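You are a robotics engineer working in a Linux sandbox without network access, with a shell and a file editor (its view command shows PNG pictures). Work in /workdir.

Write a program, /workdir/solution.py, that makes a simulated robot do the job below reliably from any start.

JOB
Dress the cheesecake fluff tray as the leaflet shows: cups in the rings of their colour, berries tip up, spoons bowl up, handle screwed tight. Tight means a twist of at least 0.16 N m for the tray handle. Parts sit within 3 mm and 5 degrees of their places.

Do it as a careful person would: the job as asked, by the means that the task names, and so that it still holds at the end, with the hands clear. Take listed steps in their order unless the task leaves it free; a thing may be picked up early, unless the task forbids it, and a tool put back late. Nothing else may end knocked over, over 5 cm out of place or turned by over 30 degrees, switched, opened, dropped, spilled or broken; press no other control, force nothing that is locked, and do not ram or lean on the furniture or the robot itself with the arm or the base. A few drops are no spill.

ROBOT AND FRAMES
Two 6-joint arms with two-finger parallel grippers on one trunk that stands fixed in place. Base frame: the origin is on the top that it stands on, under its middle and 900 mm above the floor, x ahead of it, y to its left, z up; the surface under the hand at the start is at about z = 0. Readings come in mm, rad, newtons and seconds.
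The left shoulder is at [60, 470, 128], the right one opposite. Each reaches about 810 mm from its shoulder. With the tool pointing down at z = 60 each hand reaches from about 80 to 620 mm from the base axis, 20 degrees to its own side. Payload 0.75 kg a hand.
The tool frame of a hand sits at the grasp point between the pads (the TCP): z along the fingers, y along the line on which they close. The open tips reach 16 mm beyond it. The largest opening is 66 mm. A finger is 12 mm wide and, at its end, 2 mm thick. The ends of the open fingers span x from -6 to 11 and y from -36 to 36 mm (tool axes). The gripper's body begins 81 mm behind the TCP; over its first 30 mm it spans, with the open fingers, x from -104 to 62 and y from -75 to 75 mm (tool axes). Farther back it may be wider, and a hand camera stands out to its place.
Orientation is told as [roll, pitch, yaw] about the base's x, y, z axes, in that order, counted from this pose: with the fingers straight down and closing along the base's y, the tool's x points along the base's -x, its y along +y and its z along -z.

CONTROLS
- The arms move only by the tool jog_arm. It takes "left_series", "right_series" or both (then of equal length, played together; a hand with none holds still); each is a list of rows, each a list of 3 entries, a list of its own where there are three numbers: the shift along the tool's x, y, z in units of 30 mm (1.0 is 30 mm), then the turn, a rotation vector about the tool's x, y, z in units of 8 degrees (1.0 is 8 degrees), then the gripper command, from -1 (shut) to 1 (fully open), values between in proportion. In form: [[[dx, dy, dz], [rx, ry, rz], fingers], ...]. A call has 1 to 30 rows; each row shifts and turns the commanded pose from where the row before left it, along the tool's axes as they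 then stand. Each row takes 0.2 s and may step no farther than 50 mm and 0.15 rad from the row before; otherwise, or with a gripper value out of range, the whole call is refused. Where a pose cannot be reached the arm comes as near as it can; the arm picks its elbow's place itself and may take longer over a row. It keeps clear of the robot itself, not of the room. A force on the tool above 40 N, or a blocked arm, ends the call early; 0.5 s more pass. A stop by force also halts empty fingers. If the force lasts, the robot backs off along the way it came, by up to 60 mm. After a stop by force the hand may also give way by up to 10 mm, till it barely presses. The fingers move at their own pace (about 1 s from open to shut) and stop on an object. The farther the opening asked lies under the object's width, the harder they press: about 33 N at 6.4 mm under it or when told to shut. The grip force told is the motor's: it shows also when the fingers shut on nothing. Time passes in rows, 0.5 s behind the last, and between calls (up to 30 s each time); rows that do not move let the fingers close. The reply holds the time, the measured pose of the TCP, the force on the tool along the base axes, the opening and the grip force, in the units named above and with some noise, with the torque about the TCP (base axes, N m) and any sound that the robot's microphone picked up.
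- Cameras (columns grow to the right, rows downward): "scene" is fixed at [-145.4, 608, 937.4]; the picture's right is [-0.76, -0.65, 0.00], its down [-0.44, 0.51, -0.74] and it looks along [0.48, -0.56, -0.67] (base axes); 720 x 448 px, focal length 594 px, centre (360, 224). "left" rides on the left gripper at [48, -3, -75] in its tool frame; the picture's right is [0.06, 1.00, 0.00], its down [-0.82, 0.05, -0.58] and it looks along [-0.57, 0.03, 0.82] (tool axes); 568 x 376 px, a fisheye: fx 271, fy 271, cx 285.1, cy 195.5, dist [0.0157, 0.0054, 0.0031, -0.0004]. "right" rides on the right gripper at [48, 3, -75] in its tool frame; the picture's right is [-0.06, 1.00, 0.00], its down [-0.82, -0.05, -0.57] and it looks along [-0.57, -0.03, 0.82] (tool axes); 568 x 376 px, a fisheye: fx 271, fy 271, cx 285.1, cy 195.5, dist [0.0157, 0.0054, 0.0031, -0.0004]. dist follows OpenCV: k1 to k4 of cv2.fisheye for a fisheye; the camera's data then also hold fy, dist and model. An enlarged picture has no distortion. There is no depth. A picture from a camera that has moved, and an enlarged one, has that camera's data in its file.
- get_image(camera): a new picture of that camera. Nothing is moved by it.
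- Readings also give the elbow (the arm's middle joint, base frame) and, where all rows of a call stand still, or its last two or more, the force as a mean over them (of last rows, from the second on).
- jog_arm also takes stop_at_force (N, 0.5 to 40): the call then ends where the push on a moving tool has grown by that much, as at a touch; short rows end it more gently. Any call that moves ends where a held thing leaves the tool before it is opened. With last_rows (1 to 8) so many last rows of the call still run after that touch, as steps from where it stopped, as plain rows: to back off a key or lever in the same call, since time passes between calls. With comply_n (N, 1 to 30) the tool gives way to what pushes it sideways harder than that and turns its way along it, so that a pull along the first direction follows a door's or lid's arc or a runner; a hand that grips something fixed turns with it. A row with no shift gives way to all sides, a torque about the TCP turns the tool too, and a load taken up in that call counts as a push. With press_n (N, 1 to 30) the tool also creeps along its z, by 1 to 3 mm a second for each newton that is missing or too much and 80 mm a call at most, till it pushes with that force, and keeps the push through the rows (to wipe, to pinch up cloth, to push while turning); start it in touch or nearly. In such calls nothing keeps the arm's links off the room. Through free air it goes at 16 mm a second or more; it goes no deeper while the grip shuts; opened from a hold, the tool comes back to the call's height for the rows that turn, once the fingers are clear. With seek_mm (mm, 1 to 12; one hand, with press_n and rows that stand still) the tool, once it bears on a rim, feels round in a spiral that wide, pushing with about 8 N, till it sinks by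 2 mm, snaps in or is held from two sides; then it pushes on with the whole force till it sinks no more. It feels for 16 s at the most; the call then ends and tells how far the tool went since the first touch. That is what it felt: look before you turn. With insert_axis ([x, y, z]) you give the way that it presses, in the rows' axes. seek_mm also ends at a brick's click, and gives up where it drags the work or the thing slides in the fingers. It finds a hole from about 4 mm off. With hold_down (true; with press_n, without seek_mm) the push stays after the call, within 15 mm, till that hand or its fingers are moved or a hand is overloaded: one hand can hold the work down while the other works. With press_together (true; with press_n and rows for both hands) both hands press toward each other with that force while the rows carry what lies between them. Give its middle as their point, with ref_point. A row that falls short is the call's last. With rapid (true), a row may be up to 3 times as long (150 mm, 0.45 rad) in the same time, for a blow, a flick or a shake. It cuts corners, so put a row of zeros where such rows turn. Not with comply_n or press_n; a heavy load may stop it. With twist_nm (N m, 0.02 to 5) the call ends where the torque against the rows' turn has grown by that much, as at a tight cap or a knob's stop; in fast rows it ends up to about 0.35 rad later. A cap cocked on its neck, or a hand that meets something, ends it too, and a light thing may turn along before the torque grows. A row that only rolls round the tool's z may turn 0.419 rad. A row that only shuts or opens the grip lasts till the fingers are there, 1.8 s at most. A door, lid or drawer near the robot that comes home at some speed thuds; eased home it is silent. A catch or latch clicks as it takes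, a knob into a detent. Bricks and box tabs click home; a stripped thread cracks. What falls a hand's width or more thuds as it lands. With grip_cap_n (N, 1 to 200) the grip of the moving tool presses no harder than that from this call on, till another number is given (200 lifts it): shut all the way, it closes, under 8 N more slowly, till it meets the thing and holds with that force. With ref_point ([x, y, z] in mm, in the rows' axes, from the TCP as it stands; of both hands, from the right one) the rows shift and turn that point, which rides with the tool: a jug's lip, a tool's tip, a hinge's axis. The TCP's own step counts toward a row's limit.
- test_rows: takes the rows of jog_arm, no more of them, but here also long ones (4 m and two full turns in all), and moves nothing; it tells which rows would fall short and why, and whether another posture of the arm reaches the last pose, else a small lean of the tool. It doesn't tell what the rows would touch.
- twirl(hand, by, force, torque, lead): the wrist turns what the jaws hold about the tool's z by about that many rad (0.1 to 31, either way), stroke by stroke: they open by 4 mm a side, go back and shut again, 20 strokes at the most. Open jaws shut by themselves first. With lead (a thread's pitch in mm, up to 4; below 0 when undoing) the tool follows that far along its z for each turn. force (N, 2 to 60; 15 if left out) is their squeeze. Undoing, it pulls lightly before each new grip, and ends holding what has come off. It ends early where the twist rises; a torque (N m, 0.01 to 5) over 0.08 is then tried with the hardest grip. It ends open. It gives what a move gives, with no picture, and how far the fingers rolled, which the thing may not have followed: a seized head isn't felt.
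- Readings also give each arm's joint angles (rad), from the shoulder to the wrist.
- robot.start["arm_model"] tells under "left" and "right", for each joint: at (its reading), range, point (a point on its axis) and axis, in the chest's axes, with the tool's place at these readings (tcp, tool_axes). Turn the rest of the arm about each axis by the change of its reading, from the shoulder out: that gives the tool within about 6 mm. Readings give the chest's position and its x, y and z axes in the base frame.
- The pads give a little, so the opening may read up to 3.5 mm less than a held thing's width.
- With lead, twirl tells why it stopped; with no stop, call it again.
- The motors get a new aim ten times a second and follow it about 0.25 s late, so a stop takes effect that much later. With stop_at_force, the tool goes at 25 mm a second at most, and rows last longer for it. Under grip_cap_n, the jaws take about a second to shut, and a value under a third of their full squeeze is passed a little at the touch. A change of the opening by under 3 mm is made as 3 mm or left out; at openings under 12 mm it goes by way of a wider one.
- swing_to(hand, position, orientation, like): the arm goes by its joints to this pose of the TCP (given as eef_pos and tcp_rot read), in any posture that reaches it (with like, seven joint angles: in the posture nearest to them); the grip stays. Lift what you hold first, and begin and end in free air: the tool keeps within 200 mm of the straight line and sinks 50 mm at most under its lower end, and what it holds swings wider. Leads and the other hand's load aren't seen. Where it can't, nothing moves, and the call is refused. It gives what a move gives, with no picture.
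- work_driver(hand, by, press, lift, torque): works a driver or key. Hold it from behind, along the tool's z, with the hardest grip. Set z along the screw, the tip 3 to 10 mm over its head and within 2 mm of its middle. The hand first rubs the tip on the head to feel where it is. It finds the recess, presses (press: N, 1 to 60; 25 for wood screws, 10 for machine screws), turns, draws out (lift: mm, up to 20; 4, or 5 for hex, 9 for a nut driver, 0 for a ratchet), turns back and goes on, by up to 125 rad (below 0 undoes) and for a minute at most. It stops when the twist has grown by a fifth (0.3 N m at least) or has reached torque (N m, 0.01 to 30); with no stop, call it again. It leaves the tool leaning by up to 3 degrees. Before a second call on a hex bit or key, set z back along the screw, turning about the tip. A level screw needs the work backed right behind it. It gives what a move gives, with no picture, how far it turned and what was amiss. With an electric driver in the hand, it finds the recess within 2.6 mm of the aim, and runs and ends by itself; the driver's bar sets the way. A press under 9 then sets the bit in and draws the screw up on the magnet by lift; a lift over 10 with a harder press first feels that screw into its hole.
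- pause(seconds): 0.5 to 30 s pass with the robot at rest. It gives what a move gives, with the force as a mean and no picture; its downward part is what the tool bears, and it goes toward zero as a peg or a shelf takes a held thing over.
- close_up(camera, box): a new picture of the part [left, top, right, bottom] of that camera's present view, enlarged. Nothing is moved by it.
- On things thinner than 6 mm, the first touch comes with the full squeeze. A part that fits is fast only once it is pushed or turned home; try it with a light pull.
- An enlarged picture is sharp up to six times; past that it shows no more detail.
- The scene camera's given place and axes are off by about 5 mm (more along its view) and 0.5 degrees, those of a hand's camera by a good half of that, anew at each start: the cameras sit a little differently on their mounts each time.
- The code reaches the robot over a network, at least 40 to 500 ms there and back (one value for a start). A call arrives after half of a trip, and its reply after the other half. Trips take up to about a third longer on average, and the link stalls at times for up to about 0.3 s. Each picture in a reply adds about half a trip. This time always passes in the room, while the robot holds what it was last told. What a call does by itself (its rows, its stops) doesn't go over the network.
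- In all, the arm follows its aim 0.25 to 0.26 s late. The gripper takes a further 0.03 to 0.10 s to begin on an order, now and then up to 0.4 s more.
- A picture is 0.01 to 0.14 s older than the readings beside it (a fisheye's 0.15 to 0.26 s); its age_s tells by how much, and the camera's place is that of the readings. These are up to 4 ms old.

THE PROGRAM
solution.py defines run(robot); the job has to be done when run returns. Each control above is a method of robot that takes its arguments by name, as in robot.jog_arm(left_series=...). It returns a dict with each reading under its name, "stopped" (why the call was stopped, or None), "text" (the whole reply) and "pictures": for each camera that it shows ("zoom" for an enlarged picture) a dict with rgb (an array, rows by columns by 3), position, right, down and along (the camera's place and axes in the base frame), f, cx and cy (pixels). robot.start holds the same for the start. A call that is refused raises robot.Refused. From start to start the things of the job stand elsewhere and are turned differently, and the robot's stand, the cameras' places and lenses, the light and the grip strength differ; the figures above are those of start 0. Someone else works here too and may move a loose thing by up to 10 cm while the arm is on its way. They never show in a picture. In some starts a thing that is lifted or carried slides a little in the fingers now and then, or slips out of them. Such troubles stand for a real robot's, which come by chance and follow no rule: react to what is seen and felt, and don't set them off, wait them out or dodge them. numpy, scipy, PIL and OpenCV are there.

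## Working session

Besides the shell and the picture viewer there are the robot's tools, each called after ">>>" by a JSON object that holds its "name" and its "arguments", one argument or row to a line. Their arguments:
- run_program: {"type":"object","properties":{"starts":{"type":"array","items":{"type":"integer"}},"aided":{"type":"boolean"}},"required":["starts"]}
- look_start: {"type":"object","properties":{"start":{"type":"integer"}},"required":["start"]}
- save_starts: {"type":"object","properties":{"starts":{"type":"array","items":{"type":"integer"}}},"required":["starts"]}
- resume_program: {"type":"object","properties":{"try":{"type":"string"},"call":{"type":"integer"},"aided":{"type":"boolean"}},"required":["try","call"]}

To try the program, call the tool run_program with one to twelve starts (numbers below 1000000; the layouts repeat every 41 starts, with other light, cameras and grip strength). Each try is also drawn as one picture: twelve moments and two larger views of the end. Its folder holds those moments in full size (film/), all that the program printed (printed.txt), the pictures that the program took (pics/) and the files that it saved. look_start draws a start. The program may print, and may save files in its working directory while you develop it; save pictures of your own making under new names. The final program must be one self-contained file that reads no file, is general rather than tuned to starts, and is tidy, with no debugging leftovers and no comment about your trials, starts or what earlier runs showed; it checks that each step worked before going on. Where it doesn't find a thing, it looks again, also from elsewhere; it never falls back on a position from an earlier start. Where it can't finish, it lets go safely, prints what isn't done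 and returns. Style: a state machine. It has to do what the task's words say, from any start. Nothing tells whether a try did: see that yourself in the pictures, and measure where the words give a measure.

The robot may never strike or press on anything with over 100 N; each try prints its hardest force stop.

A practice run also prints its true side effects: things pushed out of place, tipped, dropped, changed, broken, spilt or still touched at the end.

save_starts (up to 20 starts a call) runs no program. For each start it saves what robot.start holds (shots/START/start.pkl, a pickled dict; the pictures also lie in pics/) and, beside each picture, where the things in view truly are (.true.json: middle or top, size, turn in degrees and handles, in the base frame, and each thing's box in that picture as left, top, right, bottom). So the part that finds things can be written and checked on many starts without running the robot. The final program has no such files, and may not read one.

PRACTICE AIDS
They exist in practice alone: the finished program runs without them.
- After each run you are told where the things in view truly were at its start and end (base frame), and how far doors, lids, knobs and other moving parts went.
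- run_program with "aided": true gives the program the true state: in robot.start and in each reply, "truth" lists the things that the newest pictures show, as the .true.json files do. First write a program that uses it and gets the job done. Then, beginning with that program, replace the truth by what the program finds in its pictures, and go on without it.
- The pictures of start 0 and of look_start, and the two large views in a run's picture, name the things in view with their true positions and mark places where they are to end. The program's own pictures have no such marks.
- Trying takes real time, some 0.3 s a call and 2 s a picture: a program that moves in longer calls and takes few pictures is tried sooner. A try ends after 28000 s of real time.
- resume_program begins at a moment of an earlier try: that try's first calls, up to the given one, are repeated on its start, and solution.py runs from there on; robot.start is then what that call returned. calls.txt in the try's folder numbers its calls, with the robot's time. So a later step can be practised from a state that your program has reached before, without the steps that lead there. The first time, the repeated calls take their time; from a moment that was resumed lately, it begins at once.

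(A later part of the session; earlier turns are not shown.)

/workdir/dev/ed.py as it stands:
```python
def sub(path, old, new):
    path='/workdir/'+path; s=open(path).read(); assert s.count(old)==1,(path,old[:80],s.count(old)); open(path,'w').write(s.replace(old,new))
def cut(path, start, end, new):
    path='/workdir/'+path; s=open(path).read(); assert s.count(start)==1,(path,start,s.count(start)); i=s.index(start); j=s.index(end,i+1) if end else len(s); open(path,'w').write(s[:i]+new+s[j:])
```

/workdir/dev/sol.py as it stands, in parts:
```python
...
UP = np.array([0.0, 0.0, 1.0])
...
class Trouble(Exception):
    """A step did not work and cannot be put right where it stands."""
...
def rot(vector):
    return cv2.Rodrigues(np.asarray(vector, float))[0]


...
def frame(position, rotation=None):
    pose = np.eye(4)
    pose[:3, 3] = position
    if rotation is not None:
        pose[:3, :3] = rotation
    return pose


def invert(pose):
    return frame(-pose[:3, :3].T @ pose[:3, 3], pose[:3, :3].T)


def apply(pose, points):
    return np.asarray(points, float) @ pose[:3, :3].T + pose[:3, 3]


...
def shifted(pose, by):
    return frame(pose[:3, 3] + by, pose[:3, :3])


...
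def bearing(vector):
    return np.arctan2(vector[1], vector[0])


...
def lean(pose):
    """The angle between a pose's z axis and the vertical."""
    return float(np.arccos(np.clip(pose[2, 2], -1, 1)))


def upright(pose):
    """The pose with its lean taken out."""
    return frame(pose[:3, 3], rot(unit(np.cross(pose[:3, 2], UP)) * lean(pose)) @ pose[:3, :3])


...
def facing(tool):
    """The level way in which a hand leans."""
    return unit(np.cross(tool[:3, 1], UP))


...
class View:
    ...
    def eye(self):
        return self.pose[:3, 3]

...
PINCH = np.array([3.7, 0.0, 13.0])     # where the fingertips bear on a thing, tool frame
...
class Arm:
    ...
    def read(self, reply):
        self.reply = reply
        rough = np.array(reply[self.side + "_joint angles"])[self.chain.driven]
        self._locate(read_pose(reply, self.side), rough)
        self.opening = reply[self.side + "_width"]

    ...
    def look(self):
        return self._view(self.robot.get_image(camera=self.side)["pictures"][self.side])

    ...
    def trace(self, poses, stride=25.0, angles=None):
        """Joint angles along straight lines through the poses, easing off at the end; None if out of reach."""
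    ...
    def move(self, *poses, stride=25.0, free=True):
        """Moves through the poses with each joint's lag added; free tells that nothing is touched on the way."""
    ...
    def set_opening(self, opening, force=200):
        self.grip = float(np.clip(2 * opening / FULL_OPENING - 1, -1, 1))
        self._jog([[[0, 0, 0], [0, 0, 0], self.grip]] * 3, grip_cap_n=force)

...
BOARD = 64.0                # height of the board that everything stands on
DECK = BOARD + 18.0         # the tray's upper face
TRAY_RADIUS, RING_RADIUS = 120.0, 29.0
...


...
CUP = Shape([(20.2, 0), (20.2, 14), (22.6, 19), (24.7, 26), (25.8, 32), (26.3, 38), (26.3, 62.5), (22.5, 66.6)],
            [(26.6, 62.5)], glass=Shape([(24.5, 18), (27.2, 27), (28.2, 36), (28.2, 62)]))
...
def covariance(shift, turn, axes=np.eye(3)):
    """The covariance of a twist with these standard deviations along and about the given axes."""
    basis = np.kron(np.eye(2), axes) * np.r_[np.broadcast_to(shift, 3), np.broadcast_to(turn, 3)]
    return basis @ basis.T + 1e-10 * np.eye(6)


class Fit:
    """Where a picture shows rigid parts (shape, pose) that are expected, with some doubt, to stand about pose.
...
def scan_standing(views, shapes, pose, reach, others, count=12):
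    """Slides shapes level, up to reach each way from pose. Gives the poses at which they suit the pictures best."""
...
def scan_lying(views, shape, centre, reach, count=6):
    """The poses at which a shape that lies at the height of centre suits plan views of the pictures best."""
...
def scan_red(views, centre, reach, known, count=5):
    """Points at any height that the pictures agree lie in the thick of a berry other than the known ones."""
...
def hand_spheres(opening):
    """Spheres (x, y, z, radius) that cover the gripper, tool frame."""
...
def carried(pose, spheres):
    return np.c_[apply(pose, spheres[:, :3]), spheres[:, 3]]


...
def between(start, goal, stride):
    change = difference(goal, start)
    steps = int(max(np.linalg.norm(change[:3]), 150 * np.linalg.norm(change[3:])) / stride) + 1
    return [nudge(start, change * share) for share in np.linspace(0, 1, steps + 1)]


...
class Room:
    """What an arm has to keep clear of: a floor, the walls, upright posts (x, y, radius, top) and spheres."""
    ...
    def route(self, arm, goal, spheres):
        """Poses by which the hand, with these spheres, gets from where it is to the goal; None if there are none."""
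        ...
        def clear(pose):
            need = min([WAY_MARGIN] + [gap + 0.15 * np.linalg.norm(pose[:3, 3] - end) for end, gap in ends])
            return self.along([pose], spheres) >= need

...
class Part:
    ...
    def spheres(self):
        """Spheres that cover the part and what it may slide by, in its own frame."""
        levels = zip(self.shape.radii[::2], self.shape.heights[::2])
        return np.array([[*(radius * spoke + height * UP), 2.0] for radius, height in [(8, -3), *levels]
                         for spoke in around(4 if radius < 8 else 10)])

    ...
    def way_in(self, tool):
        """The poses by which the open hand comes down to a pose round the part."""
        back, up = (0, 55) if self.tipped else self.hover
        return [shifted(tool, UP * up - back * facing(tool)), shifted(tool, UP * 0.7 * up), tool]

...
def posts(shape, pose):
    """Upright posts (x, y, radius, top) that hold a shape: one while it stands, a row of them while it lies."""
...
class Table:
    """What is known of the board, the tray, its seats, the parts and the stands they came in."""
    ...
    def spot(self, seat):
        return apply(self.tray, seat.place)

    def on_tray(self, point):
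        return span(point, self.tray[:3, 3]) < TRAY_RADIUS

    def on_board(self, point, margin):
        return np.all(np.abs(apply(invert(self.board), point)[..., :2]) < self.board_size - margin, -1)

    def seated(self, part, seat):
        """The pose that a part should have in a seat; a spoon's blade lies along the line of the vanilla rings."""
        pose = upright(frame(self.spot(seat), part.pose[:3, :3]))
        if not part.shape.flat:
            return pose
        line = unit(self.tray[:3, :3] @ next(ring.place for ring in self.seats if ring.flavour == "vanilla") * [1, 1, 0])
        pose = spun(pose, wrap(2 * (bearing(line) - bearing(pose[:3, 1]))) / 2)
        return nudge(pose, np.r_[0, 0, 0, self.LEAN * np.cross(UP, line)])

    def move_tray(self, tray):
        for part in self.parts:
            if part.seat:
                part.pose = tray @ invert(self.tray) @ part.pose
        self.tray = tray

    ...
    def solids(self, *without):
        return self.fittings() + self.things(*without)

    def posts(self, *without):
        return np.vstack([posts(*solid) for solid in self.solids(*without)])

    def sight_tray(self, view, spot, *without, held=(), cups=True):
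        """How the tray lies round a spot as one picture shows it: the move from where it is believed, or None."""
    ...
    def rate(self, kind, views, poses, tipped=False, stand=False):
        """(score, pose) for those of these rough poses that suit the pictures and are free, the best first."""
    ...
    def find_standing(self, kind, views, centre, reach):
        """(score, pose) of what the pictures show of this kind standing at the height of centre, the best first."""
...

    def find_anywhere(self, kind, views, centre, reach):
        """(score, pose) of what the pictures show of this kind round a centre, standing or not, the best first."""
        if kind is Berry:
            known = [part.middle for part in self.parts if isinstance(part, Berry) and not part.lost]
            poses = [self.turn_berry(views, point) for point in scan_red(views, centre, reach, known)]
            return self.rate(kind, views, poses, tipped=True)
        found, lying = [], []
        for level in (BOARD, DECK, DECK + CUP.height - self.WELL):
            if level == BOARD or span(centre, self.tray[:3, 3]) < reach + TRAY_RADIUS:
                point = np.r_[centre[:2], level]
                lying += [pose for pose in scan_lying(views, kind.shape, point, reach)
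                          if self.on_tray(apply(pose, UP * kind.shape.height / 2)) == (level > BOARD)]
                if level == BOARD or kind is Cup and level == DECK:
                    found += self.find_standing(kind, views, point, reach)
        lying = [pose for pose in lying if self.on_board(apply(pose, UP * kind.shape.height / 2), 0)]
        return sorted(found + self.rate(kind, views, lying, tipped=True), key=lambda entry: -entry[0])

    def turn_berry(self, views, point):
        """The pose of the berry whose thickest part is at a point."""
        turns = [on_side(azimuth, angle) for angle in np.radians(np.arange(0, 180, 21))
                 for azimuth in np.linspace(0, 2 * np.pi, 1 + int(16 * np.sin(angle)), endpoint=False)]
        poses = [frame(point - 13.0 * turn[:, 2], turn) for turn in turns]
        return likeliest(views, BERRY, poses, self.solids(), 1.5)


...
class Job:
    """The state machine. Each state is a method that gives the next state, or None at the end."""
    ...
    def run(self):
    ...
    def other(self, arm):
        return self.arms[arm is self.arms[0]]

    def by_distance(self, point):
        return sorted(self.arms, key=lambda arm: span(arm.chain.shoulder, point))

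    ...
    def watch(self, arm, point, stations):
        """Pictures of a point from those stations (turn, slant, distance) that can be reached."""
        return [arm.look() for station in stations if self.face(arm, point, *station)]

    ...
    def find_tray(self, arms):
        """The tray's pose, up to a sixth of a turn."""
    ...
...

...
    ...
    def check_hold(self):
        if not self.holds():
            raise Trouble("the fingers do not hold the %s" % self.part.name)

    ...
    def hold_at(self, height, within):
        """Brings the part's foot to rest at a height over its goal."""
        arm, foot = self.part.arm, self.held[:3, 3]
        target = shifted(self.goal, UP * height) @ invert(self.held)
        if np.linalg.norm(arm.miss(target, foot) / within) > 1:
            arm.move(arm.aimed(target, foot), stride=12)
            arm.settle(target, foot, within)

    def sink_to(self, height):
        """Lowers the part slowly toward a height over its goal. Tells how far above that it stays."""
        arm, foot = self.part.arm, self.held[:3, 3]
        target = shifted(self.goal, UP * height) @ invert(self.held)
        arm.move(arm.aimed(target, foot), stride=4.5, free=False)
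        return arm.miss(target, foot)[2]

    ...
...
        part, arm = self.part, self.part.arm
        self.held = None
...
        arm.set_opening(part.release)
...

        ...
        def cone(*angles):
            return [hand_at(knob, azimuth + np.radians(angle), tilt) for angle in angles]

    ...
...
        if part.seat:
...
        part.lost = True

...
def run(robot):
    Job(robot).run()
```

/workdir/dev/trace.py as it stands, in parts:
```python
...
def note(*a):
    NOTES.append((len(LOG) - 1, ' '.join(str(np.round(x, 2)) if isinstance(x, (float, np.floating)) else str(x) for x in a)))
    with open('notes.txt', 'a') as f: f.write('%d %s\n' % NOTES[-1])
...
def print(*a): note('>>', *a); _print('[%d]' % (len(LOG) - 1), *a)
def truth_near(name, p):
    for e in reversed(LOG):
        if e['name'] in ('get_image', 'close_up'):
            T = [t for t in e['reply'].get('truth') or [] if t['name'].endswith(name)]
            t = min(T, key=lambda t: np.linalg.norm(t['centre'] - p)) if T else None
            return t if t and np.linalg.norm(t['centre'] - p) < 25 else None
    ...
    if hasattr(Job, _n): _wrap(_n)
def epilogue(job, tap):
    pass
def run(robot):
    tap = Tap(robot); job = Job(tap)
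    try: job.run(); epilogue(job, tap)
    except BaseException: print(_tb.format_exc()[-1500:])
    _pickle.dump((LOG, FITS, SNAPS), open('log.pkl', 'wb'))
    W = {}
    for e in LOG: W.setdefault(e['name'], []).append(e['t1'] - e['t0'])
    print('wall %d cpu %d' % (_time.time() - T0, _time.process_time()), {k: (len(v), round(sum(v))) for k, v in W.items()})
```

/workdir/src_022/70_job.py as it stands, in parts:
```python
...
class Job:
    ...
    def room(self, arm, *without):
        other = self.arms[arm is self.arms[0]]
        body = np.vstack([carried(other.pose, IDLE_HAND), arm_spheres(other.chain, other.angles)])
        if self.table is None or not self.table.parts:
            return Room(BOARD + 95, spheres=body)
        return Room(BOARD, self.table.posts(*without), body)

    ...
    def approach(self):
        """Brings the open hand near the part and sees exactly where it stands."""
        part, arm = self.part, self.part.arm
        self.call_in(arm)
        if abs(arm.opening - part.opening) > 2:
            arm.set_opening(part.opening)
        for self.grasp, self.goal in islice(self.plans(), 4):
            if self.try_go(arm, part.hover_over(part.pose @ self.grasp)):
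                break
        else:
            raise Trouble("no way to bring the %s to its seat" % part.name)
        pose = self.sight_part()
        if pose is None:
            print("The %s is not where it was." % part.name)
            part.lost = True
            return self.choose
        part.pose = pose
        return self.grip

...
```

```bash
        seen, due = ([arm.chain.shoulder * [1, 1, 0] for arm in sightings],
                     [arm.chain.points[1] * [1, 1, 0] for arm in sightings])
        turn = rot(UP * (bearing(due[-1] - due[0]) - bearing(seen[-1] - seen[0])))
        move = frame(np.mean(due, 0), turn) @ frame(-np.mean(seen, 0))
        for arm in sightings:
            sightings[arm] = [(angles, move @ pose, weight) for angles, pose, weight in sightings[arm]]
            misfits = arm.chain.calibrate(sightings[arm], fit_fingers(views[arm], arm.chain.mount))
            if np.sum(misfits > 6) > 1:
                raise Trouble("the %s camera's views of the tray disagree" % arm.side)
        return move @ tray

    def overview(self, arm, tray, places):
        """Pictures of the arm's side of the board from places (ahead, aside) of the tray."""
        self.call_in(arm)
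        places = [np.array([tray[0, 3] + ahead, tray[1, 3] + arm.sign * aside, 320]) for ahead, aside in places]
        return [arm.look() for place in places
                if any(self.try_go(arm, frame(place - [back, 0, 0], hand_rotation(0.0, np.radians(tilt))))
                       for back, tilt in ((0, -10), (20, -3), (45, 5)))]

    def take_stock(self, kind, overviews):
        """Adds the parts of one kind to the table, with more pictures from elsewhere while some are missing."""
        table, parts = self.table, []
        for more in ([], [(20, 190), (60, 260)], [(-90, 280), (20, 400)]):
            found = []
            for arm, views in overviews.items():
                views += self.overview(arm, table.tray, more) if more else []
                centre = np.array([table.board[0, 3], table.tray[1, 3] + arm.sign * 280, BOARD])
                poses = table.find_standing(kind, views, centre, (165, 180))
                if kind.stand:
                    poses = self.look_closer(arm, kind, [pose for score, pose in poses[:8] if score > 0.3])
                found += [(score, arm, pose) for score, pose in poses if score > kind.sure]
            parts = [kind(arm, pose) for _, arm, pose in sorted(found, key=lambda entry: -entry[0])[:kind.count]]
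            if len(parts) == kind.count:
                break
        table.parts += parts
        if kind.stand:
            table.stands += [(kind.stand, part.pose) for part in parts]
        if kind is Cup:
            for part, name in zip(parts, flavours([tint(overviews[p.arm], apply(p.pose, FLUFF)) for p in parts])):
                part.flavour = name

    def look_closer(self, arm, kind, poses):
        """(score, pose) for slim parts in their stands, from enlarged pictures."""
        found = []
        while poses:
            group = [pose for pose in poses if span(pose[:3, 3], poses[0][:3, 3]) < 190]
            poses = [pose for pose in poses if span(pose[:3, 3], poses[0][:3, 3]) >= 190]
            points = [apply(pose, UP * height) for pose in group for height in (0, kind.shape.height)]
            views = [arm.look_at(points) for turn in (0, -35) if self.face(arm, np.mean(points, 0), turn, 32, 250)]
            found += self.table.rate(kind, views, group, stand=True)
        return found

    # ---- choosing and planning

    def choose(self):
        """Picks the next seat in the leaflet's order and the part for it, or the step that is due."""
        table = self.table
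        for self.part in table.parts:
            if self.part.lost and self.part.searches < self.SEARCHES:
                return self.search
        for kind in (Cup, Spoon, Berry, Handle):
            pairs = [(seat, part) for seat in table.seats for part in table.parts
                     if seat.kind is kind and table.is_open(seat, part) and (seat, part) not in self.barred
                     and not part.lost and part.attempts < self.ATTEMPTS]
            if pairs:
                self.seat, self.part = min(pairs, key=self.urgency)
                return self.approach
            if kind in (Cup, Berry) and kind in self.unseen and self.inspections < self.INSPECTIONS:
                return self.inspect
        self.seat, self.part = table.seats[-1], table.seats[-1].part
        if self.seat.done and not self.tight and self.part.attempts < self.ATTEMPTS:
            self.part.attempts += 1
            return self.screw
        return self.inspect if self.unseen and self.inspections < self.INSPECTIONS else self.finish

    def urgency(self, pair):
        """Parts that lie on the tray come first and go to the nearest seat; then the farthest seat is served."""
        seat, part = pair
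        spot, shoulder = self.table.spot(seat), part.arm.chain.shoulder
        if self.table.on_tray(part.middle):
            return 0, span(part.middle, spot), 0
        return 1 + part.tipped, -round(span(spot, shoulder)), span(part.middle, shoulder)

    def plans(self):
        """(arm, grasp, seat, goal): ways to take the part and set it down with the hand clear, the best first.

        A fallen part that cannot go straight to its seat is stood up on the board, or else laid down there better.
        """
        part, grasps = self.part, {}
        room = Room(BOARD, self.table.posts(part))
        for arm in self.by_distance(part.middle)[:1 + self.table.on_tray(part.middle)]:
            takes = room.postures(arm, part.grasps(), part.opening, part.way_in)
            grasps[arm] = [invert(part.pose) @ tool for _, tool in islice(takes, 120 if part.tipped else 25)]
        ways = [(self.seat, self.seated_goals)]
        if part.tipped:
            ways = [(None, self.standing_goals) if part.stands_alone else ways[0], (None, self.lying_goals)]
        for (seat, goals), arm in product(ways, grasps):
            for grasp in grasps[arm]:
                goal = self.best_goal(arm, grasp, seat, goals(arm, grasp))
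                if goal is not None:
                    yield arm, grasp, seat, goal

    def seated_goals(self, arm, grasp):
        """(penalty, pose) for the part in its seat."""
        part = self.part
        pose = self.table.seated(part, self.seat)
        if self.seat.offset is not None:
            return [(0.0, pose)]
        return [(0.0, spun(pose, turn)) for turn in ((0, np.pi) if part.shape.flat else part.azimuths)]

    def standing_goals(self, arm, grasp):
        """(penalty, pose) for the part standing at a free place, leaning no more than it will right itself from."""
        if abs(grasp[2, 1]) > 0.15:
            return []
        return [(0.5 * abs(angle), self.part.shape.resting(rot(UP * turn) @ rot(grasp[:3, 1] * np.radians(angle)), place))
                for place in self.table.free_places(self.part, arm.chain.shoulder)
                for turn in Part.azimuths[::2] for angle in (0, -7, 7, -13, 13)]

    def lying_goals(self, arm, grasp):
        """(penalty, pose) for the part as it lies now, but at a free place and best with its top toward the arm."""
        part = self.part
        return [(6 * abs(turn), part.shape.resting(rot(UP * (angle + turn)) @ part.pose[:3, :3], place))
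                for place in self.table.free_places(part, arm.chain.shoulder)
                for angle in [bearing(arm.chain.shoulder - place) - bearing(part.pose[:3, 2])]
                for turn in np.radians(np.arange(-160, 181, 20))]

    def best_goal(self, arm, grasp, seat, goals):
        """The goal that suits the hand best, or None."""
        part = self.part
        room = Room(BOARD, self.table.posts(part, seat and seat.rests_on and seat.rests_on.part))
        puts = room.postures(arm, [(penalty, goal @ grasp, goal) for penalty, goal in goals], part.release,
                             lambda tool: [shifted(tool, UP * part.over)] + part.way_in(tool))
        return next((goal for _, _, goal in puts), None)

    # ---- one part after the other

    def approach(self):
        """Brings the open hand near the part and sees exactly where it stands."""
        part, pair = self.part, (self.seat, self.part)
        for arm, grasp, seat, goal in islice(self.plans(), 6):
            self.call_in(arm)
            if abs(arm.opening - part.opening) > 2:
                arm.set_opening(part.opening)
            if self.try_go(arm, part.way_in(part.pose @ grasp)[0]):
                part.arm, self.grasp, self.seat, self.goal = arm, grasp, seat, goal
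                break
        else:
            self.barred.add(pair)
            return self.choose
        part.attempts += 1
        if not self.sight_part():
            print("The %s is not where it was." % part.name)
            self.lose(part)
            return self.choose
        way = part.way_in(part.pose @ self.grasp)
        if Room(BOARD, self.table.posts(part)).along(way, hand_spheres(part.opening)) < -1:
            return self.choose
        return self.grip

    def sight_part(self):
        """Corrects the part's pose by pictures from the hand that hovers over it. Tells whether they show it."""
        part, table, pose = self.part, self.table, self.part.pose
        others, doubt = table.solids(part), covariance([2.5, 2.5, 1.3], [0.01, 0.01, 0])
        if part.seat:
            seen = self.sight_seat(part.seat, part.arm.look())
            pose, doubt = seen @ pose, covariance([2.0, 2.0, 0.5], [0.01, 0.01, 0])
            if part.stand:
                part.pose = seen @ table.seated(part, part.seat)
                return True
        elif part.tipped:
            doubt = covariance(2.0, 0.07)
        stands = [(shape, pose) for shape, place in table.stands if span(place[:3, 3], pose[:3, 3]) < 6]
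        if stands:
            others = [solid for solid in others if span(solid[1][:3, 3], pose[:3, 3]) > 6]
        pivot = frame(apply(pose, UP * part.waist * part.tipped))
        fit = Fit(self.picture_of(pose), [(part.shape, pose)] + stands, pivot, doubt, others)
        if fit.score > part.sure:
            pose = fit.pose @ invert(pivot) @ pose
            part.pose = upright(pose) if lean(pose) < np.radians(4) else pose
        return fit.score > part.sure

    def picture_of(self, pose):
        """A picture from the working hand of the part at this pose."""
        arm = self.part.arm
        return arm.look() if isinstance(self.part, Cup) else arm.look_at(self.part.shape.corners(pose), 45)

    def sight_seat(self, seat, view):
        """The move from where a seat is believed to where the working hand's camera sees it."""
        part, table = self.part, self.table
        spot = table.spot(seat)
        held = [(part.shape, part.pose if self.held is None else view.hand @ self.held)]
        seen = table.sight_tray(view, spot, part, held=held)
        if seen is None:
            raise TrayMoved("the tray is not where it was")
        if seat.kind is Spoon:
            sleeve = frame(apply(seen, spot - UP * 0.5))
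            others = [(shape, seen @ pose) for shape, pose in table.things(part)] + held
            view = part.arm.look_at(apply(sleeve, UP * SLEEVE.height))
            fit = Fit(view, [(SLEEVE, sleeve)], sleeve, covariance([0.8, 0.8, 0.2], 0.001), others)
            if fit.score > 0.4:
                seen = fit.pose @ invert(sleeve) @ seen
        return seen

    def grip(self):
        """Takes the part and lifts it; by very little if it only has to be shifted in its seat."""
        part, arm = self.part, self.part.arm
        grasp = part.pose @ self.grasp
        arm.move(*part.way_in(grasp)[1:], stride=12)
        arm.settle(grasp, within=(0.7, 0.7, 1.2))
        arm.set_opening(0, part.force)
        held = invert(arm.pose) @ part.pose
        self.held = shifted(held, [0, -apply(held, UP * (part.waist if part.tipped else part.pinch))[1], 0])
        offset = part.seat.offset if part.seat else None
        if part.seat:
            part.seat.vacate()
        if not part.widths[0] < arm.opening < part.widths[1]:
            self.held = None
            self.lose(part)
            raise Trouble("the fingers did not close on the %s" % part.name)
        if offset is not None:
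            self.goal = shifted(part.pose, -offset)
            self.hold_at(part.near, (0.5, 0.5, 1.5))
            self.sink_to(part.depth)
            return self.release
        arm.move(arm.aimed(shifted(grasp, UP * part.lift)), stride=10)
        return self.carry

    def holds(self):
        return self.held is not None and self.part.arm.opening > self.part.widths[0] / 2

    def check_hold(self):
        if not self.holds():
            raise Trouble("the fingers do not hold the %s" % self.part.name)

    def carry(self):
        """Brings the part over its goal and aims it there, from high and again from low."""
        part, arm = self.part, self.part.arm
        self.check_hold()
        if not self.try_go(arm, shifted(self.goal, UP * part.over) @ invert(self.held)):
            return self.set_aside if self.seat else self.let_go
        if not self.seat:
            return self.let_go
        for height in (part.over, part.low):
            self.hold_at(height, (1.2, 1.2, 3.0) if height == part.low else 6.0)
            if not self.aim():
                print("The %s is not in the fingers as it was taken." % part.name)
                return self.set_aside
        return self.lower

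    def aim(self):
        """Sees how the part sits in the fingers and where its seat lies. Tells whether the part was made out."""
        part, arm, seat = self.part, self.part.arm, self.seat
        self.check_hold()
        view = self.picture_of(arm.pose @ self.held)
        pose, pinch = view.hand @ self.held, frame(apply(view.hand, PINCH))
        doubt = covariance(*part.slide, rot(UP * bearing(facing(view.hand))))
        fits = (Fit(view, [(part.shape, pose)], pinch, doubt * growth ** 2, self.table.solids(part))
                for growth in (1.0, 2.5, 5.0))
        fit = next((fit for fit in fits if fit.score > part.sure), None)
        if fit is None:
            return False
        self.held = invert(view.hand) @ fit.pose @ invert(pinch) @ pose
        seen = self.sight_seat(seat, view if view.fisheye is not None else arm.look())
        aside = part.probe * (0, 0, 1, -1, 2, -2)[seat.blocked % 6] * facing(view.hand)
        self.goal = frame(apply(seen, self.table.spot(seat)) + seat.bias + aside, self.goal[:3, :3])
        return True

    def hold_at(self, height, within):
        """Brings the part's foot to rest at a height over its goal."""
        arm, foot = self.part.arm, self.held[:3, 3]
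        target = shifted(self.goal, UP * height) @ invert(self.held)
        if np.linalg.norm(arm.miss(target, foot) / within) > 1:
            arm.move(arm.aimed(target, foot), stride=12)
            arm.settle(target, foot, within)

    def sink_to(self, height):
        """Lowers the part slowly toward a height over its goal. Tells how far above that it stays."""
        arm, foot = self.part.arm, self.held[:3, 3]
        target = shifted(self.goal, UP * height) @ invert(self.held)
        arm.move(arm.aimed(target, foot), stride=4.5, free=False)
        return arm.miss(target, foot)[2]

    def lower(self):
        """Lowers the part into its seat, and makes sure that it goes all the way."""
        part, arm = self.part, self.part.arm
        self.hold_at(part.low, (0.6, 0.6, 2.5))
        for height in np.linspace(part.low, part.near, 2 + int(part.low / 20))[1:]:
            if self.sink_to(height) > 3.5:
                self.seat.blocked += 1
                raise Trouble("the %s does not go into its seat" % part.name)
        put = shifted(self.goal, UP * part.near) @ invert(self.held)
        arm.settle(put, self.held[:3, 3], (0.5, 0.9, 2.5) if part.stand else (0.7, 0.7, 2.5), tries=4, free=False)
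        for step in range(4 if part.stand else 1):
            if self.sink_to(part.depth - 3 * step) > 1.6:
                break
        if part.stand:
            arm.move(shifted(arm.pose, -UP * 0.3), free=False)
        return self.release

    def release(self):
        part = self.part
        self.check_hold()
        part.pose = self.goal
        part.pose = self.table.seated(part, self.seat)
        self.seat.take(part)
        self.unseen.add(type(part))
        self.open_and_withdraw()
        return self.check

    def open_and_withdraw(self):
        part, arm = self.part, self.part.arm
        self.held = None
        self.barred.clear()
        arm.set_opening(part.release)
        arm.move(*part.way_in(arm.pose)[1::-1], stride=12)

    def check(self):
        """Looks whether the part sits as it should; if not it is taken up again."""
        part, seat = self.part, self.seat
        wide = part.arm.look()
        view = (wide if isinstance(part, Cup) else self.picture_of(part.pose)).moved(invert(self.sight_seat(seat, wide)))
        if not self.judge(seat, [view], closely=bool(part.stand)):
            print("The %s is not to be seen in its seat." % part.name)
            self.lose(part)
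        return self.choose

    def judge(self, seat, views, closely):
        """Notes whether pictures in the tray's frame show a seat's part well placed. Tells if they show it at all."""
        part, table = seat.part, self.table
        place, others = table.seated(part, seat), table.solids(part)
        pose = likeliest(views, part.shape, part.rests(place), others, 1.2)
        shift, turn = ([0.5, 0.5, 4.0], 0.03) if seat.kind is Handle else ([2.0, 2.0, 0.5], 0.015)
        if part.stand:
            shift, turn = 0.4, 0.012
        pose, _, score = observe(views, [(part.shape, pose)], pose, covariance(shift, [turn, turn, 0]), others,
                                 (0.4, 0.001))
        if score < part.sure:
            return False
        middle = UP * part.shape.height / 2
        offset = (apply(pose, middle) - apply(upright(place), middle)) * [1, 1, 0]
        standing = lean(pose) < np.radians(4.0)
        seat.done = standing and np.linalg.norm(offset) < (part.tolerance if closely else 5.0)
        seat.offset = offset if closely and standing and part.stands_alone and not seat.done else None
        if closely or not seat.done:
            part.pose = upright(pose) if standing else pose
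        if not seat.done:
            print("The %s sits %.1f mm and %.1f degrees off." % (seat, np.linalg.norm(offset), np.degrees(lean(pose))))
            if part.stand:
                across = place[:3, 0]
                seat.bias = across * np.clip(seat.bias @ across + 0.5 * np.sign(offset @ across), -1.2, 1.2)
        return True

    def inspect(self):
        """Looks the whole tray over from both sides, and reopens the seats whose parts do not sit right."""
        table, moves, above, edge_on = self.table, [], [], []
        self.inspections += 1
        centre = table.tray[:3, 3]
        spoons = [seat.part for seat in table.seats if seat.part and seat.kind is Spoon]
        for arm in sorted(self.arms, key=lambda arm: span(arm.pose[:3, 3], centre)):
            point = centre + UP * 60 + 30 * unit((arm.chain.shoulder - centre) * [1, 1, 0])
            stations = [(40, 5, 180), (-20, 5, 180)]
            if spoons:
                askew = wrap(2 * (bearing(spoons[0].pose[:3, 1]) - bearing(point - arm.chain.shoulder))) / 2
                stations.append((arm.sign * np.degrees(askew), 45, 230))
            for station in stations:
                view = arm.look() if self.face(arm, point, *station) else None
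                seen = table.sight_tray(view, centre, cups=False) if view else None
                if seen is not None:
                    moves.append(difference(seen @ table.tray, table.tray))
                    if station[1] < 45:
                        above.append(view.moved(invert(seen)))
                    else:
                        edge_on += [arm.look_at(SPOON.corners(spoon.pose), 25).moved(invert(seen)) for spoon in spoons]
        if len(above) < 2:
            raise TrayMoved("the tray is not where it was")
        for seat in table.seats:
            if seat.part and seat.kind is not Handle:
                shown = self.judge(seat, edge_on if seat.kind is Spoon else above, closely=True)
                if not shown and seat.kind is Berry:
                    self.lose(seat.part)
        creep = np.median(moves, 0) * [1, 1, 0, 0, 0, 1]
        table.move_tray(nudge(table.tray, creep))
        self.unseen.clear()
        return self.choose

    # ---- the handle

    def screw(self):
        """Turns the handle down with a light grip, stroke by stroke, then tightens it with a firm one."""
        part, arm = self.part, self.part.arm
        self.call_in(arm)
        self.unseen.add(Handle)
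        azimuth, tilt = bearing(part.pose[:3, 3] - arm.chain.shoulder), np.radians(part.tilts[0])
        self.go(arm, part.way_in(hand_at(apply(part.pose, UP * part.pinch), azimuth, tilt))[0])
        knob = apply(self.sight_seat(self.seat, arm.look()), self.table.spot(self.seat)) + UP * (part.pinch - 2)

        def cone(*angles):
            return [hand_at(knob, azimuth + np.radians(angle), tilt) for angle in angles]

        arm.move(*part.way_in(*cone(0))[1:], stride=12)
        angle = 0
        for stroke in range(18):
            arm.move(*cone(*np.arange(angle, 55, 10), 55))
            arm.settle(*cone(55), within=(0.7, 0.7, 2.0), tries=3)
            angle = -55
            arm.set_opening(0, 8 if stroke < 11 else 200)
            if not 24 < arm.opening < part.widths[1]:
                self.lose(part)
                raise Trouble("the fingers did not close on the handle's knob")
            if stroke < 11:
                arm.move(*cone(*np.arange(50, -56, -5)), free=False)
            else:
                for angle in range(45, -56, -10):
                    arm.move(*cone(angle + 5, angle), free=False)
                    self.tight = arm.twist() > (0.27 if stroke < 14 else 0.22)
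                    if self.tight:
                        break
            if self.tight:
                break
            arm.set_opening(part.release)
        self.open_and_withdraw()
        return self.choose

    # ---- when something goes wrong

    def lose(self, part):
        if part.seat:
            part.seat.vacate()
        part.lost = True

    def search(self):
        """Looks for a part that is not where it was: round that place first, then along the whole board."""
        part, table = self.part, self.table
        regions = [(part.middle, 150)] + sorted([(table.tray[:3, 3] + [0, aside, 0], 190) for aside in (0, -260, 260)],
                                                key=lambda region: span(region[0], part.middle))
        centre, reach = regions[part.searches % len(regions)]
        centre, part.searches = np.r_[centre[:2], DECK], part.searches + 1
        arms = self.by_distance(centre)[:1 + (span(centre, table.tray[:3, 3]) < 200)]
        views = [view for arm in arms for view in self.watch(arm, centre, [(45, 18, 260), (0, 5, 260), (-45, 18, 260)])]
        for score, pose in table.find_anywhere(type(part), views, centre, reach)[:3] if views else []:
            pose = self.examine(pose) if score > 0.7 * part.sure else None
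            if pose is not None:
                part.pose, part.lost, part.searches = pose, False, 0
                self.barred.clear()
                break
        return self.choose

    def examine(self, pose):
        """The pose of the lost part if a closer look shows it about here, else None."""
        part, table = self.part, self.table
        middle, views = apply(pose, UP * part.shape.height / 2), []
        for arm in self.by_distance(middle)[:1 + table.on_tray(middle)]:
            views += [arm.look_at(part.shape.corners(pose), 25) for station in ((50, 30, 190), (0, 5, 190), (-45, 30, 190))
                      if self.face(arm, middle, *station)]
        if isinstance(part, Berry):
            rough = table.rate(Berry, views, [pose], tipped=True)[0][1]
            pose = table.turn_berry(views, apply(rough, UP * part.waist))
        score, pose = table.rate(type(part), views, [pose], tipped=True)[0]
        return (upright(pose) if lean(pose) < np.radians(15 if isinstance(part, Berry) else 4) else pose) \\
            if score > part.sure else None

    def locate_tray(self):
        """Finds the tray anew with a free hand."""
        table = self.table
        arms = self.arms if self.held is None else [self.other(self.part.arm)]
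        table.move_tray(turned_like(self.find_tray(arms), table.tray))
        self.barred.clear()
        if self.held is None:
            return self.choose
        self.call_in(self.part.arm)
        self.goal = frame(table.spot(self.seat), self.goal[:3, :3])
        return self.carry

    def set_aside(self):
        """Finds a free place on the board for the part in the hand."""
        part, grasp = self.part, invert(self.held)
        goal = self.best_goal(part.arm, grasp, None, self.standing_goals(part.arm, grasp))
        if goal is None:
            return self.let_go
        self.seat, self.goal = None, goal
        return self.carry

    def let_go(self):
        """Lowers the part straight down till it rests on something, and leaves it to be looked at anew."""
        part, arm = self.part, self.part.arm
        self.goal = arm.pose @ self.held
        drop = part.shape.corners(self.goal)[:, 2].min() - BOARD
        for height in np.arange(-4, -drop - 5, -4):
            if not self.holds() or self.sink_to(height) > 2.2:
                break
        part.pose = arm.pose @ self.held
        self.open_and_withdraw()
        self.lose(part)
        return self.choose if self.troubles < self.TROUBLES else None

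    def recover(self):
        """Backs away from whatever went wrong, and tries again."""
        if self.table is None or not self.table.parts:
            return self.survey if self.surveys < self.SURVEYS else None
        part, arm = self.part, self.part.arm
        if self.holds():
            part.attempts += 1
            if not self.seat:
                return self.let_go
            arm.move(shifted(arm.pose, UP * 15), stride=10, free=False)
            if part.attempts > self.ATTEMPTS:
                return self.set_aside
            return self.locate_tray if self.tray_moved else self.carry
        if self.held is not None:
            now = arm.pose @ self.held
            back = (part.pose[:3, 3] - now[:3, 3]) * [1, 1, 0]
            part.pose = shifted(now, unit(back) * min(60, np.linalg.norm(back)))
            self.lose(part)
        if self.held is not None or arm.opening < part.release - 2:
            self.open_and_withdraw()
        return self.locate_tray if self.tray_moved else self.choose

    def finish(self):
        for arm in self.arms:
            self.park(arm)

    def report(self):
        seats = self.table.seats if self.table else []
        undone = [str(seat) for seat in seats if not seat.done] + ["tightening the handle"] * (not self.tight)
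        print("Not done: %s." % ", ".join(undone if seats else ["anything"]) if undone else "The tray is dressed.")


def run(robot):
    Job(robot).run()
''')
sub('src/70_job.py','''        self.tight = False

''','''        self.tight = self.tray_moved = False

''')
sub('src/70_job.py','''                self.troubles += 1
''','''                self.troubles, self.tray_moved = self.troubles + 1, isinstance(trouble, TrayMoved)
''')
sub('src/10_geometry.py','''

# ---------------------------------------------------------------- geometry''','''

class TrayMoved(Trouble):
    """The tray is not seen where it is believed to be."""


# ---------------------------------------------------------------- geometry''')
sub('src/40_tray.py','''def fit_tray(view, pose):''','''def turned_like(pose, tray):
    """A pose of the tray, turned by sixths to lie as nearly as it can like another."""
    return spun(pose, np.round(wrap(bearing(tray[:3, 0]) - bearing(pose[:3, 0])) * 3 / np.pi) * np.pi / 3)


def fit_tray(view, pose):''')
sub('dev/trace.py',"inspect put_back stand_up locate_tray","inspect set_aside let_go locate_tray")
E
bash dev/build.sh dev/trace.py; python3 -m pyflakes solution.py 2>&1 | head
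```

```text
python3.13: No module named pyflakes
```

```bash
cd /workdir && PYTHONPATH=dev python3 - <<'E'
from ed import *
J='src/70_job.py'; P='src/60_parts.py'
sub(J,'''        self.tight = self.tray_moved = False
''','''        self.engaged = False            # whether the working hand is down at its part
        self.tray_doubted = self.tray_confirmed = self.tight = False
''')
sub(J,"self.troubles, self.tray_moved = self.troubles + 1,","self.troubles, self.tray_doubted = self.troubles + 1,")
sub(J,"return self.locate_tray if self.tray_moved else self.carry","return self.locate_tray if self.tray_doubted else self.carry")
sub(J,'''        if self.held is not None or arm.opening < part.release - 2:
            self.open_and_withdraw()
        return self.locate_tray if self.tray_moved else self.choose''','''        if self.engaged:
            self.open_and_withdraw()
        return self.locate_tray if self.tray_doubted else self.choose''')
sub(J,'''        self.held = None
        self.barred.clear()
        arm.set_opening''','''        self.held, self.engaged = None, False
        self.barred.clear()
        arm.set_opening''')
sub(J,'''        grasp = part.pose @ self.grasp
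        arm.move(''','''        grasp, self.engaged = part.pose @ self.grasp, True
        arm.move(''')
sub(J,'''        arm.move(*part.way_in(*cone(0))[1:], stride=12)
        angle = 0
''','''        angle, self.engaged = 0, True
        arm.move(*part.way_in(*cone(angle))[1:], stride=12)
''')
sub(J,'''                self.lose(part)
                raise Trouble("the fingers did not close on the handle's''','''                raise Trouble("the fingers did not close on the handle's''')
sub(J,'''        if seen is None:
            raise TrayMoved("the tray is not where it was")
        if seat.kind is Spoon:''','''        if seen is None and not self.tray_confirmed:
            raise TrayMoved("the tray is not where it was")
        seen = np.eye(4) if seen is None else seen
        if seat.kind is Spoon:''')
sub(J,'''        table.move_tray(turned_like(self.find_tray(arms), table.tray))
        self.barred.clear()
''','''        centre = table.tray[:3, 3]
        views = self.watch(arms[0], centre, [(20, 15, 280)])
        if not any(table.sight_tray(view, centre, cups=False) is not None for view in views):
            table.move_tray(turned_like(self.find_tray(arms), table.tray))
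        self.tray_confirmed = True
        self.barred.clear()
''')
sub(J,'''            print("The %s is not to be seen in its seat." % part.name)
            self.lose(part)
''','''            print("The %s is not to be seen in its seat." % part.name)
            self.lose(part)
        self.tray_confirmed = False
''')
sub(J,'''        part.pose = self.goal
        part.pose = self.table.seated(part, self.seat)
''','''        part.pose = self.table.seated(self.seat, self.goal)
''')
sub(P,'''    def seated(self, part, seat):
        """The pose that a part should have in a seat; a spoon's blade lies along the line of the vanilla rings."""
        pose = upright(frame(self.spot(seat), part.pose[:3, :3]))
        if not part.shape.flat:''','''    def seated(self, seat, like):
        """The due pose in a seat that is most like another; a spoon's blade lies along the line of the vanilla rings."""
        pose = upright(frame(self.spot(seat), like[:3, :3]))
        if seat.kind is not Spoon:''')
sub(J,"pose = self.table.seated(part, self.seat)","pose = self.table.seated(self.seat, part.pose)")
sub(J,"part.pose = seen @ table.seated(part, part.seat)","part.pose = pose")
sub(J,"place, others = table.seated(part, seat),","place, others = table.seated(seat, part.pose),")
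sub(J,'''        if closely or not seat.done:
            part.pose''','''        if not part.stand and (closely or not seat.done):
            part.pose''')
sub(J,"for arm in self.by_distance(part.middle)[:1 + self.table.on_tray(part.middle)]:\n            takes","for arm in self.by_distance(part.middle):\n            takes")
cut(J,'''        for height in (part.over, part.low):''','''    def hold_at(self''','''        if not self.aim() and part.stands_alone:
            print("The %s is not in the fingers as it was taken." % part.name)
            return self.set_aside
        self.hold_at(part.low, (1.2, 1.2, 3.0))
        self.aim()
        return self.lower

    def aim(self):
        """Sees how the part sits in the fingers and where its seat lies. Tells whether the part was made out."""
        part, arm, seat = self.part, self.part.arm, self.seat
        self.check_hold()
        view = self.picture_of(arm.pose @ self.held)
        pose, pinch = view.hand @ self.held, frame(apply(view.hand, PINCH))
        doubt = covariance(*part.slide, rot(UP * bearing(facing(view.hand))))
        fits = (Fit(view, [(part.shape, pose)], pinch, doubt * growth ** 2, self.table.solids(part))
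                for growth in (1.0, 2.5))
        fit = next((fit for fit in fits if fit.score > part.sure), None)
        if fit:
            self.held = invert(view.hand) @ fit.pose @ invert(pinch) @ pose
        seen = self.sight_seat(seat, view if isinstance(part, Cup) else arm.look())
        aside = part.probe * (0, 0, 1, -1, 2, -2)[seat.blocked % 6] * facing(view.hand)
        self.goal = frame(apply(seen, self.table.spot(seat)) + seat.bias + aside, self.goal[:3, :3])
        return fit is not None

''')
sub(J,"self.sink_to(height) > 2.2:","self.sink_to(height) > 3.2:")
sub(J,"np.arange(-4, -drop - 5, -4):","np.r_[np.arange(-5, -drop, -5), -drop - 1.5]:")
sub(J,"table.find_anywhere(type(part), views, centre, reach)[:3]","table.find_anywhere(part, views, centre, reach)[:3]")
cut(P,"    def find_anywhere(","    def turn_berry(",'''    def find_anywhere(self, part, views, centre, reach):
        """(score, pose) of what may be a lost part round a centre, standing or not, the best first."""
        kind = type(part)
        if kind is Berry:
            known = [other.middle for other in self.parts if isinstance(other, Berry) and not other.lost]
            poses = [self.turn_berry(views, point) for point in scan_red(views, centre, reach, known)]
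            return self.rate(kind, views, poses, tipped=True)
        found = self.find_standing(kind, views, np.r_[centre[:2], BOARD], reach)
        poses = [self.seated(seat, np.eye(4)) for seat in self.seats if seat.kind is kind and not seat.part]
        for level in (BOARD, DECK, DECK + CUP.height - self.WELL):
            for pose in scan_lying(views, kind.shape, np.r_[centre[:2], level], reach):
                middle = apply(pose, UP * kind.shape.height / 2)
                if self.on_board(middle, 0) and self.on_tray(middle) == (level > BOARD):
                    poses.append(pose)
        if kind is Cup:
            poses += scan_standing(views, [CUP], frame(self.tray[:3, 3]), TRAY_RADIUS, self.solids(), 4)
        return sorted(found + self.rate(kind, views, poses + [part.pose], tipped=True), key=lambda entry: -entry[0])

''')
# ---- trace
sub('dev/trace.py','''def epilogue(job, tap):
    pass
''','''_judge = Job.judge
def _j(job, seat, views, closely):
    p = seat.part; st = STATE[0]; STATE[0] = 'search' if st == 'inspect' else st; _observe = observe; got = []
    def ob(*a, **k): got.append(_observe(*a, **k)); return got[-1]
    globals()['observe'] = ob
    try: r = _judge(job, seat, views, closely)
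    finally: globals()['observe'] = _observe; STATE[0] = st
    pose, _, score = got[0]; t = truth_near(p.name, p.middle); m = UP * p.shape.height / 2
    note('   judge', p.name[:2], job.table.spot(seat)[:2].round(), '%.2f' % score, apply(pose, m) - job.table.spot(seat) - m, '%.1f' % np.degrees(lean(pose)), 'true', t and (*t['centre'], t['tilt']))
    return r
Job.judge = _j
_examine = Job.examine
def _e(job, pose):
    r = _examine(job, pose); m = UP * job.part.shape.height / 2
    note('   examine', apply(pose, m), '%.0f' % np.degrees(lean(pose)), '->', r is not None and (apply(r, m), round(np.degrees(lean(r))), round(np.degrees(bearing(r[:3, 2]))))); return r
Job.examine = _e
_any = Table.find_anywhere
def _a(table, *a):
    r = _any(table, *a); note('   candidates', ' '.join('%.2f(%d,%d,%d|%d)' % (s, *p[:3, 3], np.degrees(lean(p))) for s, p in r[:4])); return r
Table.find_anywhere = _a
DROPS = {}
_carry = Job.carry
def carry(job):
    p = job.part; k = DROPS.get(p.name)
    if k is not None and job.seat:
        DROPS[p.name] = k - 1
        if k == 0:
            arm = p.arm; room = Room(BOARD, job.table.posts(p)); sp = np.vstack([hand_spheres(arm.opening), carried(job.held, p.spheres())])
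            way = [arm.pose] + (room.route(arm, shifted(job.goal, UP * p.over) @ invert(job.held), sp) or [])
            steps = [(i, q) for i, (a, b) in enumerate(zip(way, way[1:])) for q in between(a, b, 10)]
            i, q = steps[int(RNG.uniform(0.05, 1) * len(steps))]
            arm.move(*way[1:i + 1], q); arm.set_opening(min(65, arm.opening + 9), 200); arm.set_opening(0, 200)
            raise Trouble('TEST drop at %s' % (arm.pose @ job.held)[:3, 3])
    return _carry(job)
Job.carry = carry
def epilogue(job, tap):
    pass
def prologue(job, tap):
    pass
''')
sub('dev/trace.py',"    try: job.run();","    global RNG; RNG = np.random.default_rng(int(np.asarray(robot.start['pictures']['scene']['rgb'], int).sum()))\n    try: prologue(job, tap); job.run();")
open('/workdir/dev/drop_a.py','w').write('''

def prologue(job, tap):
    DROPS['berry'] = int(RNG.integers(0, 6))
''')
E
bash dev/build.sh dev/trace.py dev/drop_a.py; cat > /tmp/a.py <<'E'
import ast,builtins,sys
src=open('/workdir/dev/sol.py').read(); import sol
t=ast.parse(src); names={n.id for n in ast.walk(t) if isinstance(n,ast.Name) and isinstance(n.ctx,ast.Load)}
stored={n.id for n in ast.walk(t) if isinstance(n,ast.Name) and isinstance(n.ctx,ast.Store)}|{a.arg for a in ast.walk(t) if isinstance(a,ast.arg)}|{n.name for n in ast.walk(t) if isinstance(n,(ast.FunctionDef,ast.ExceptHandler))}
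print('undefined',names-stored-set(dir(sol))-set(dir(builtins)))
attrs={n.attr for n in ast.walk(t) if isinstance(n,ast.Attribute)}
print('unused',[n.name for n in ast.walk(t) if isinstance(n,(ast.FunctionDef,ast.ClassDef)) and n.name not in names|attrs and not n.name.startswith('__')],[k for k in dir(sol) if k.isupper() and k not in names])
defs={n.name for n in ast.walk(t) if isinstance(n,ast.FunctionDef)}|{n.attr for n in ast.walk(t) if isinstance(n,ast.Attribute) and isinstance(n.ctx,ast.Store)}|stored
print('attrs?',{n.attr for n in ast.walk(t) if isinstance(n,ast.Attribute) and n.attr not in defs and ast.unparse(n.value).split('.')[-1] in('self','table','part','arm','seat','view','kind','chain','shape')})
print('long',[i+1 for i,l in enumerate(src.split('\n')) if len(l)>120])
E
cp /tmp/a.py dev/lint.py; bash dev/py.sh dev/lint.py
```

```text
undefined set()
unused [] []
attrs? set()
long [1411, 1415, 1788, 1993, 2125]
```

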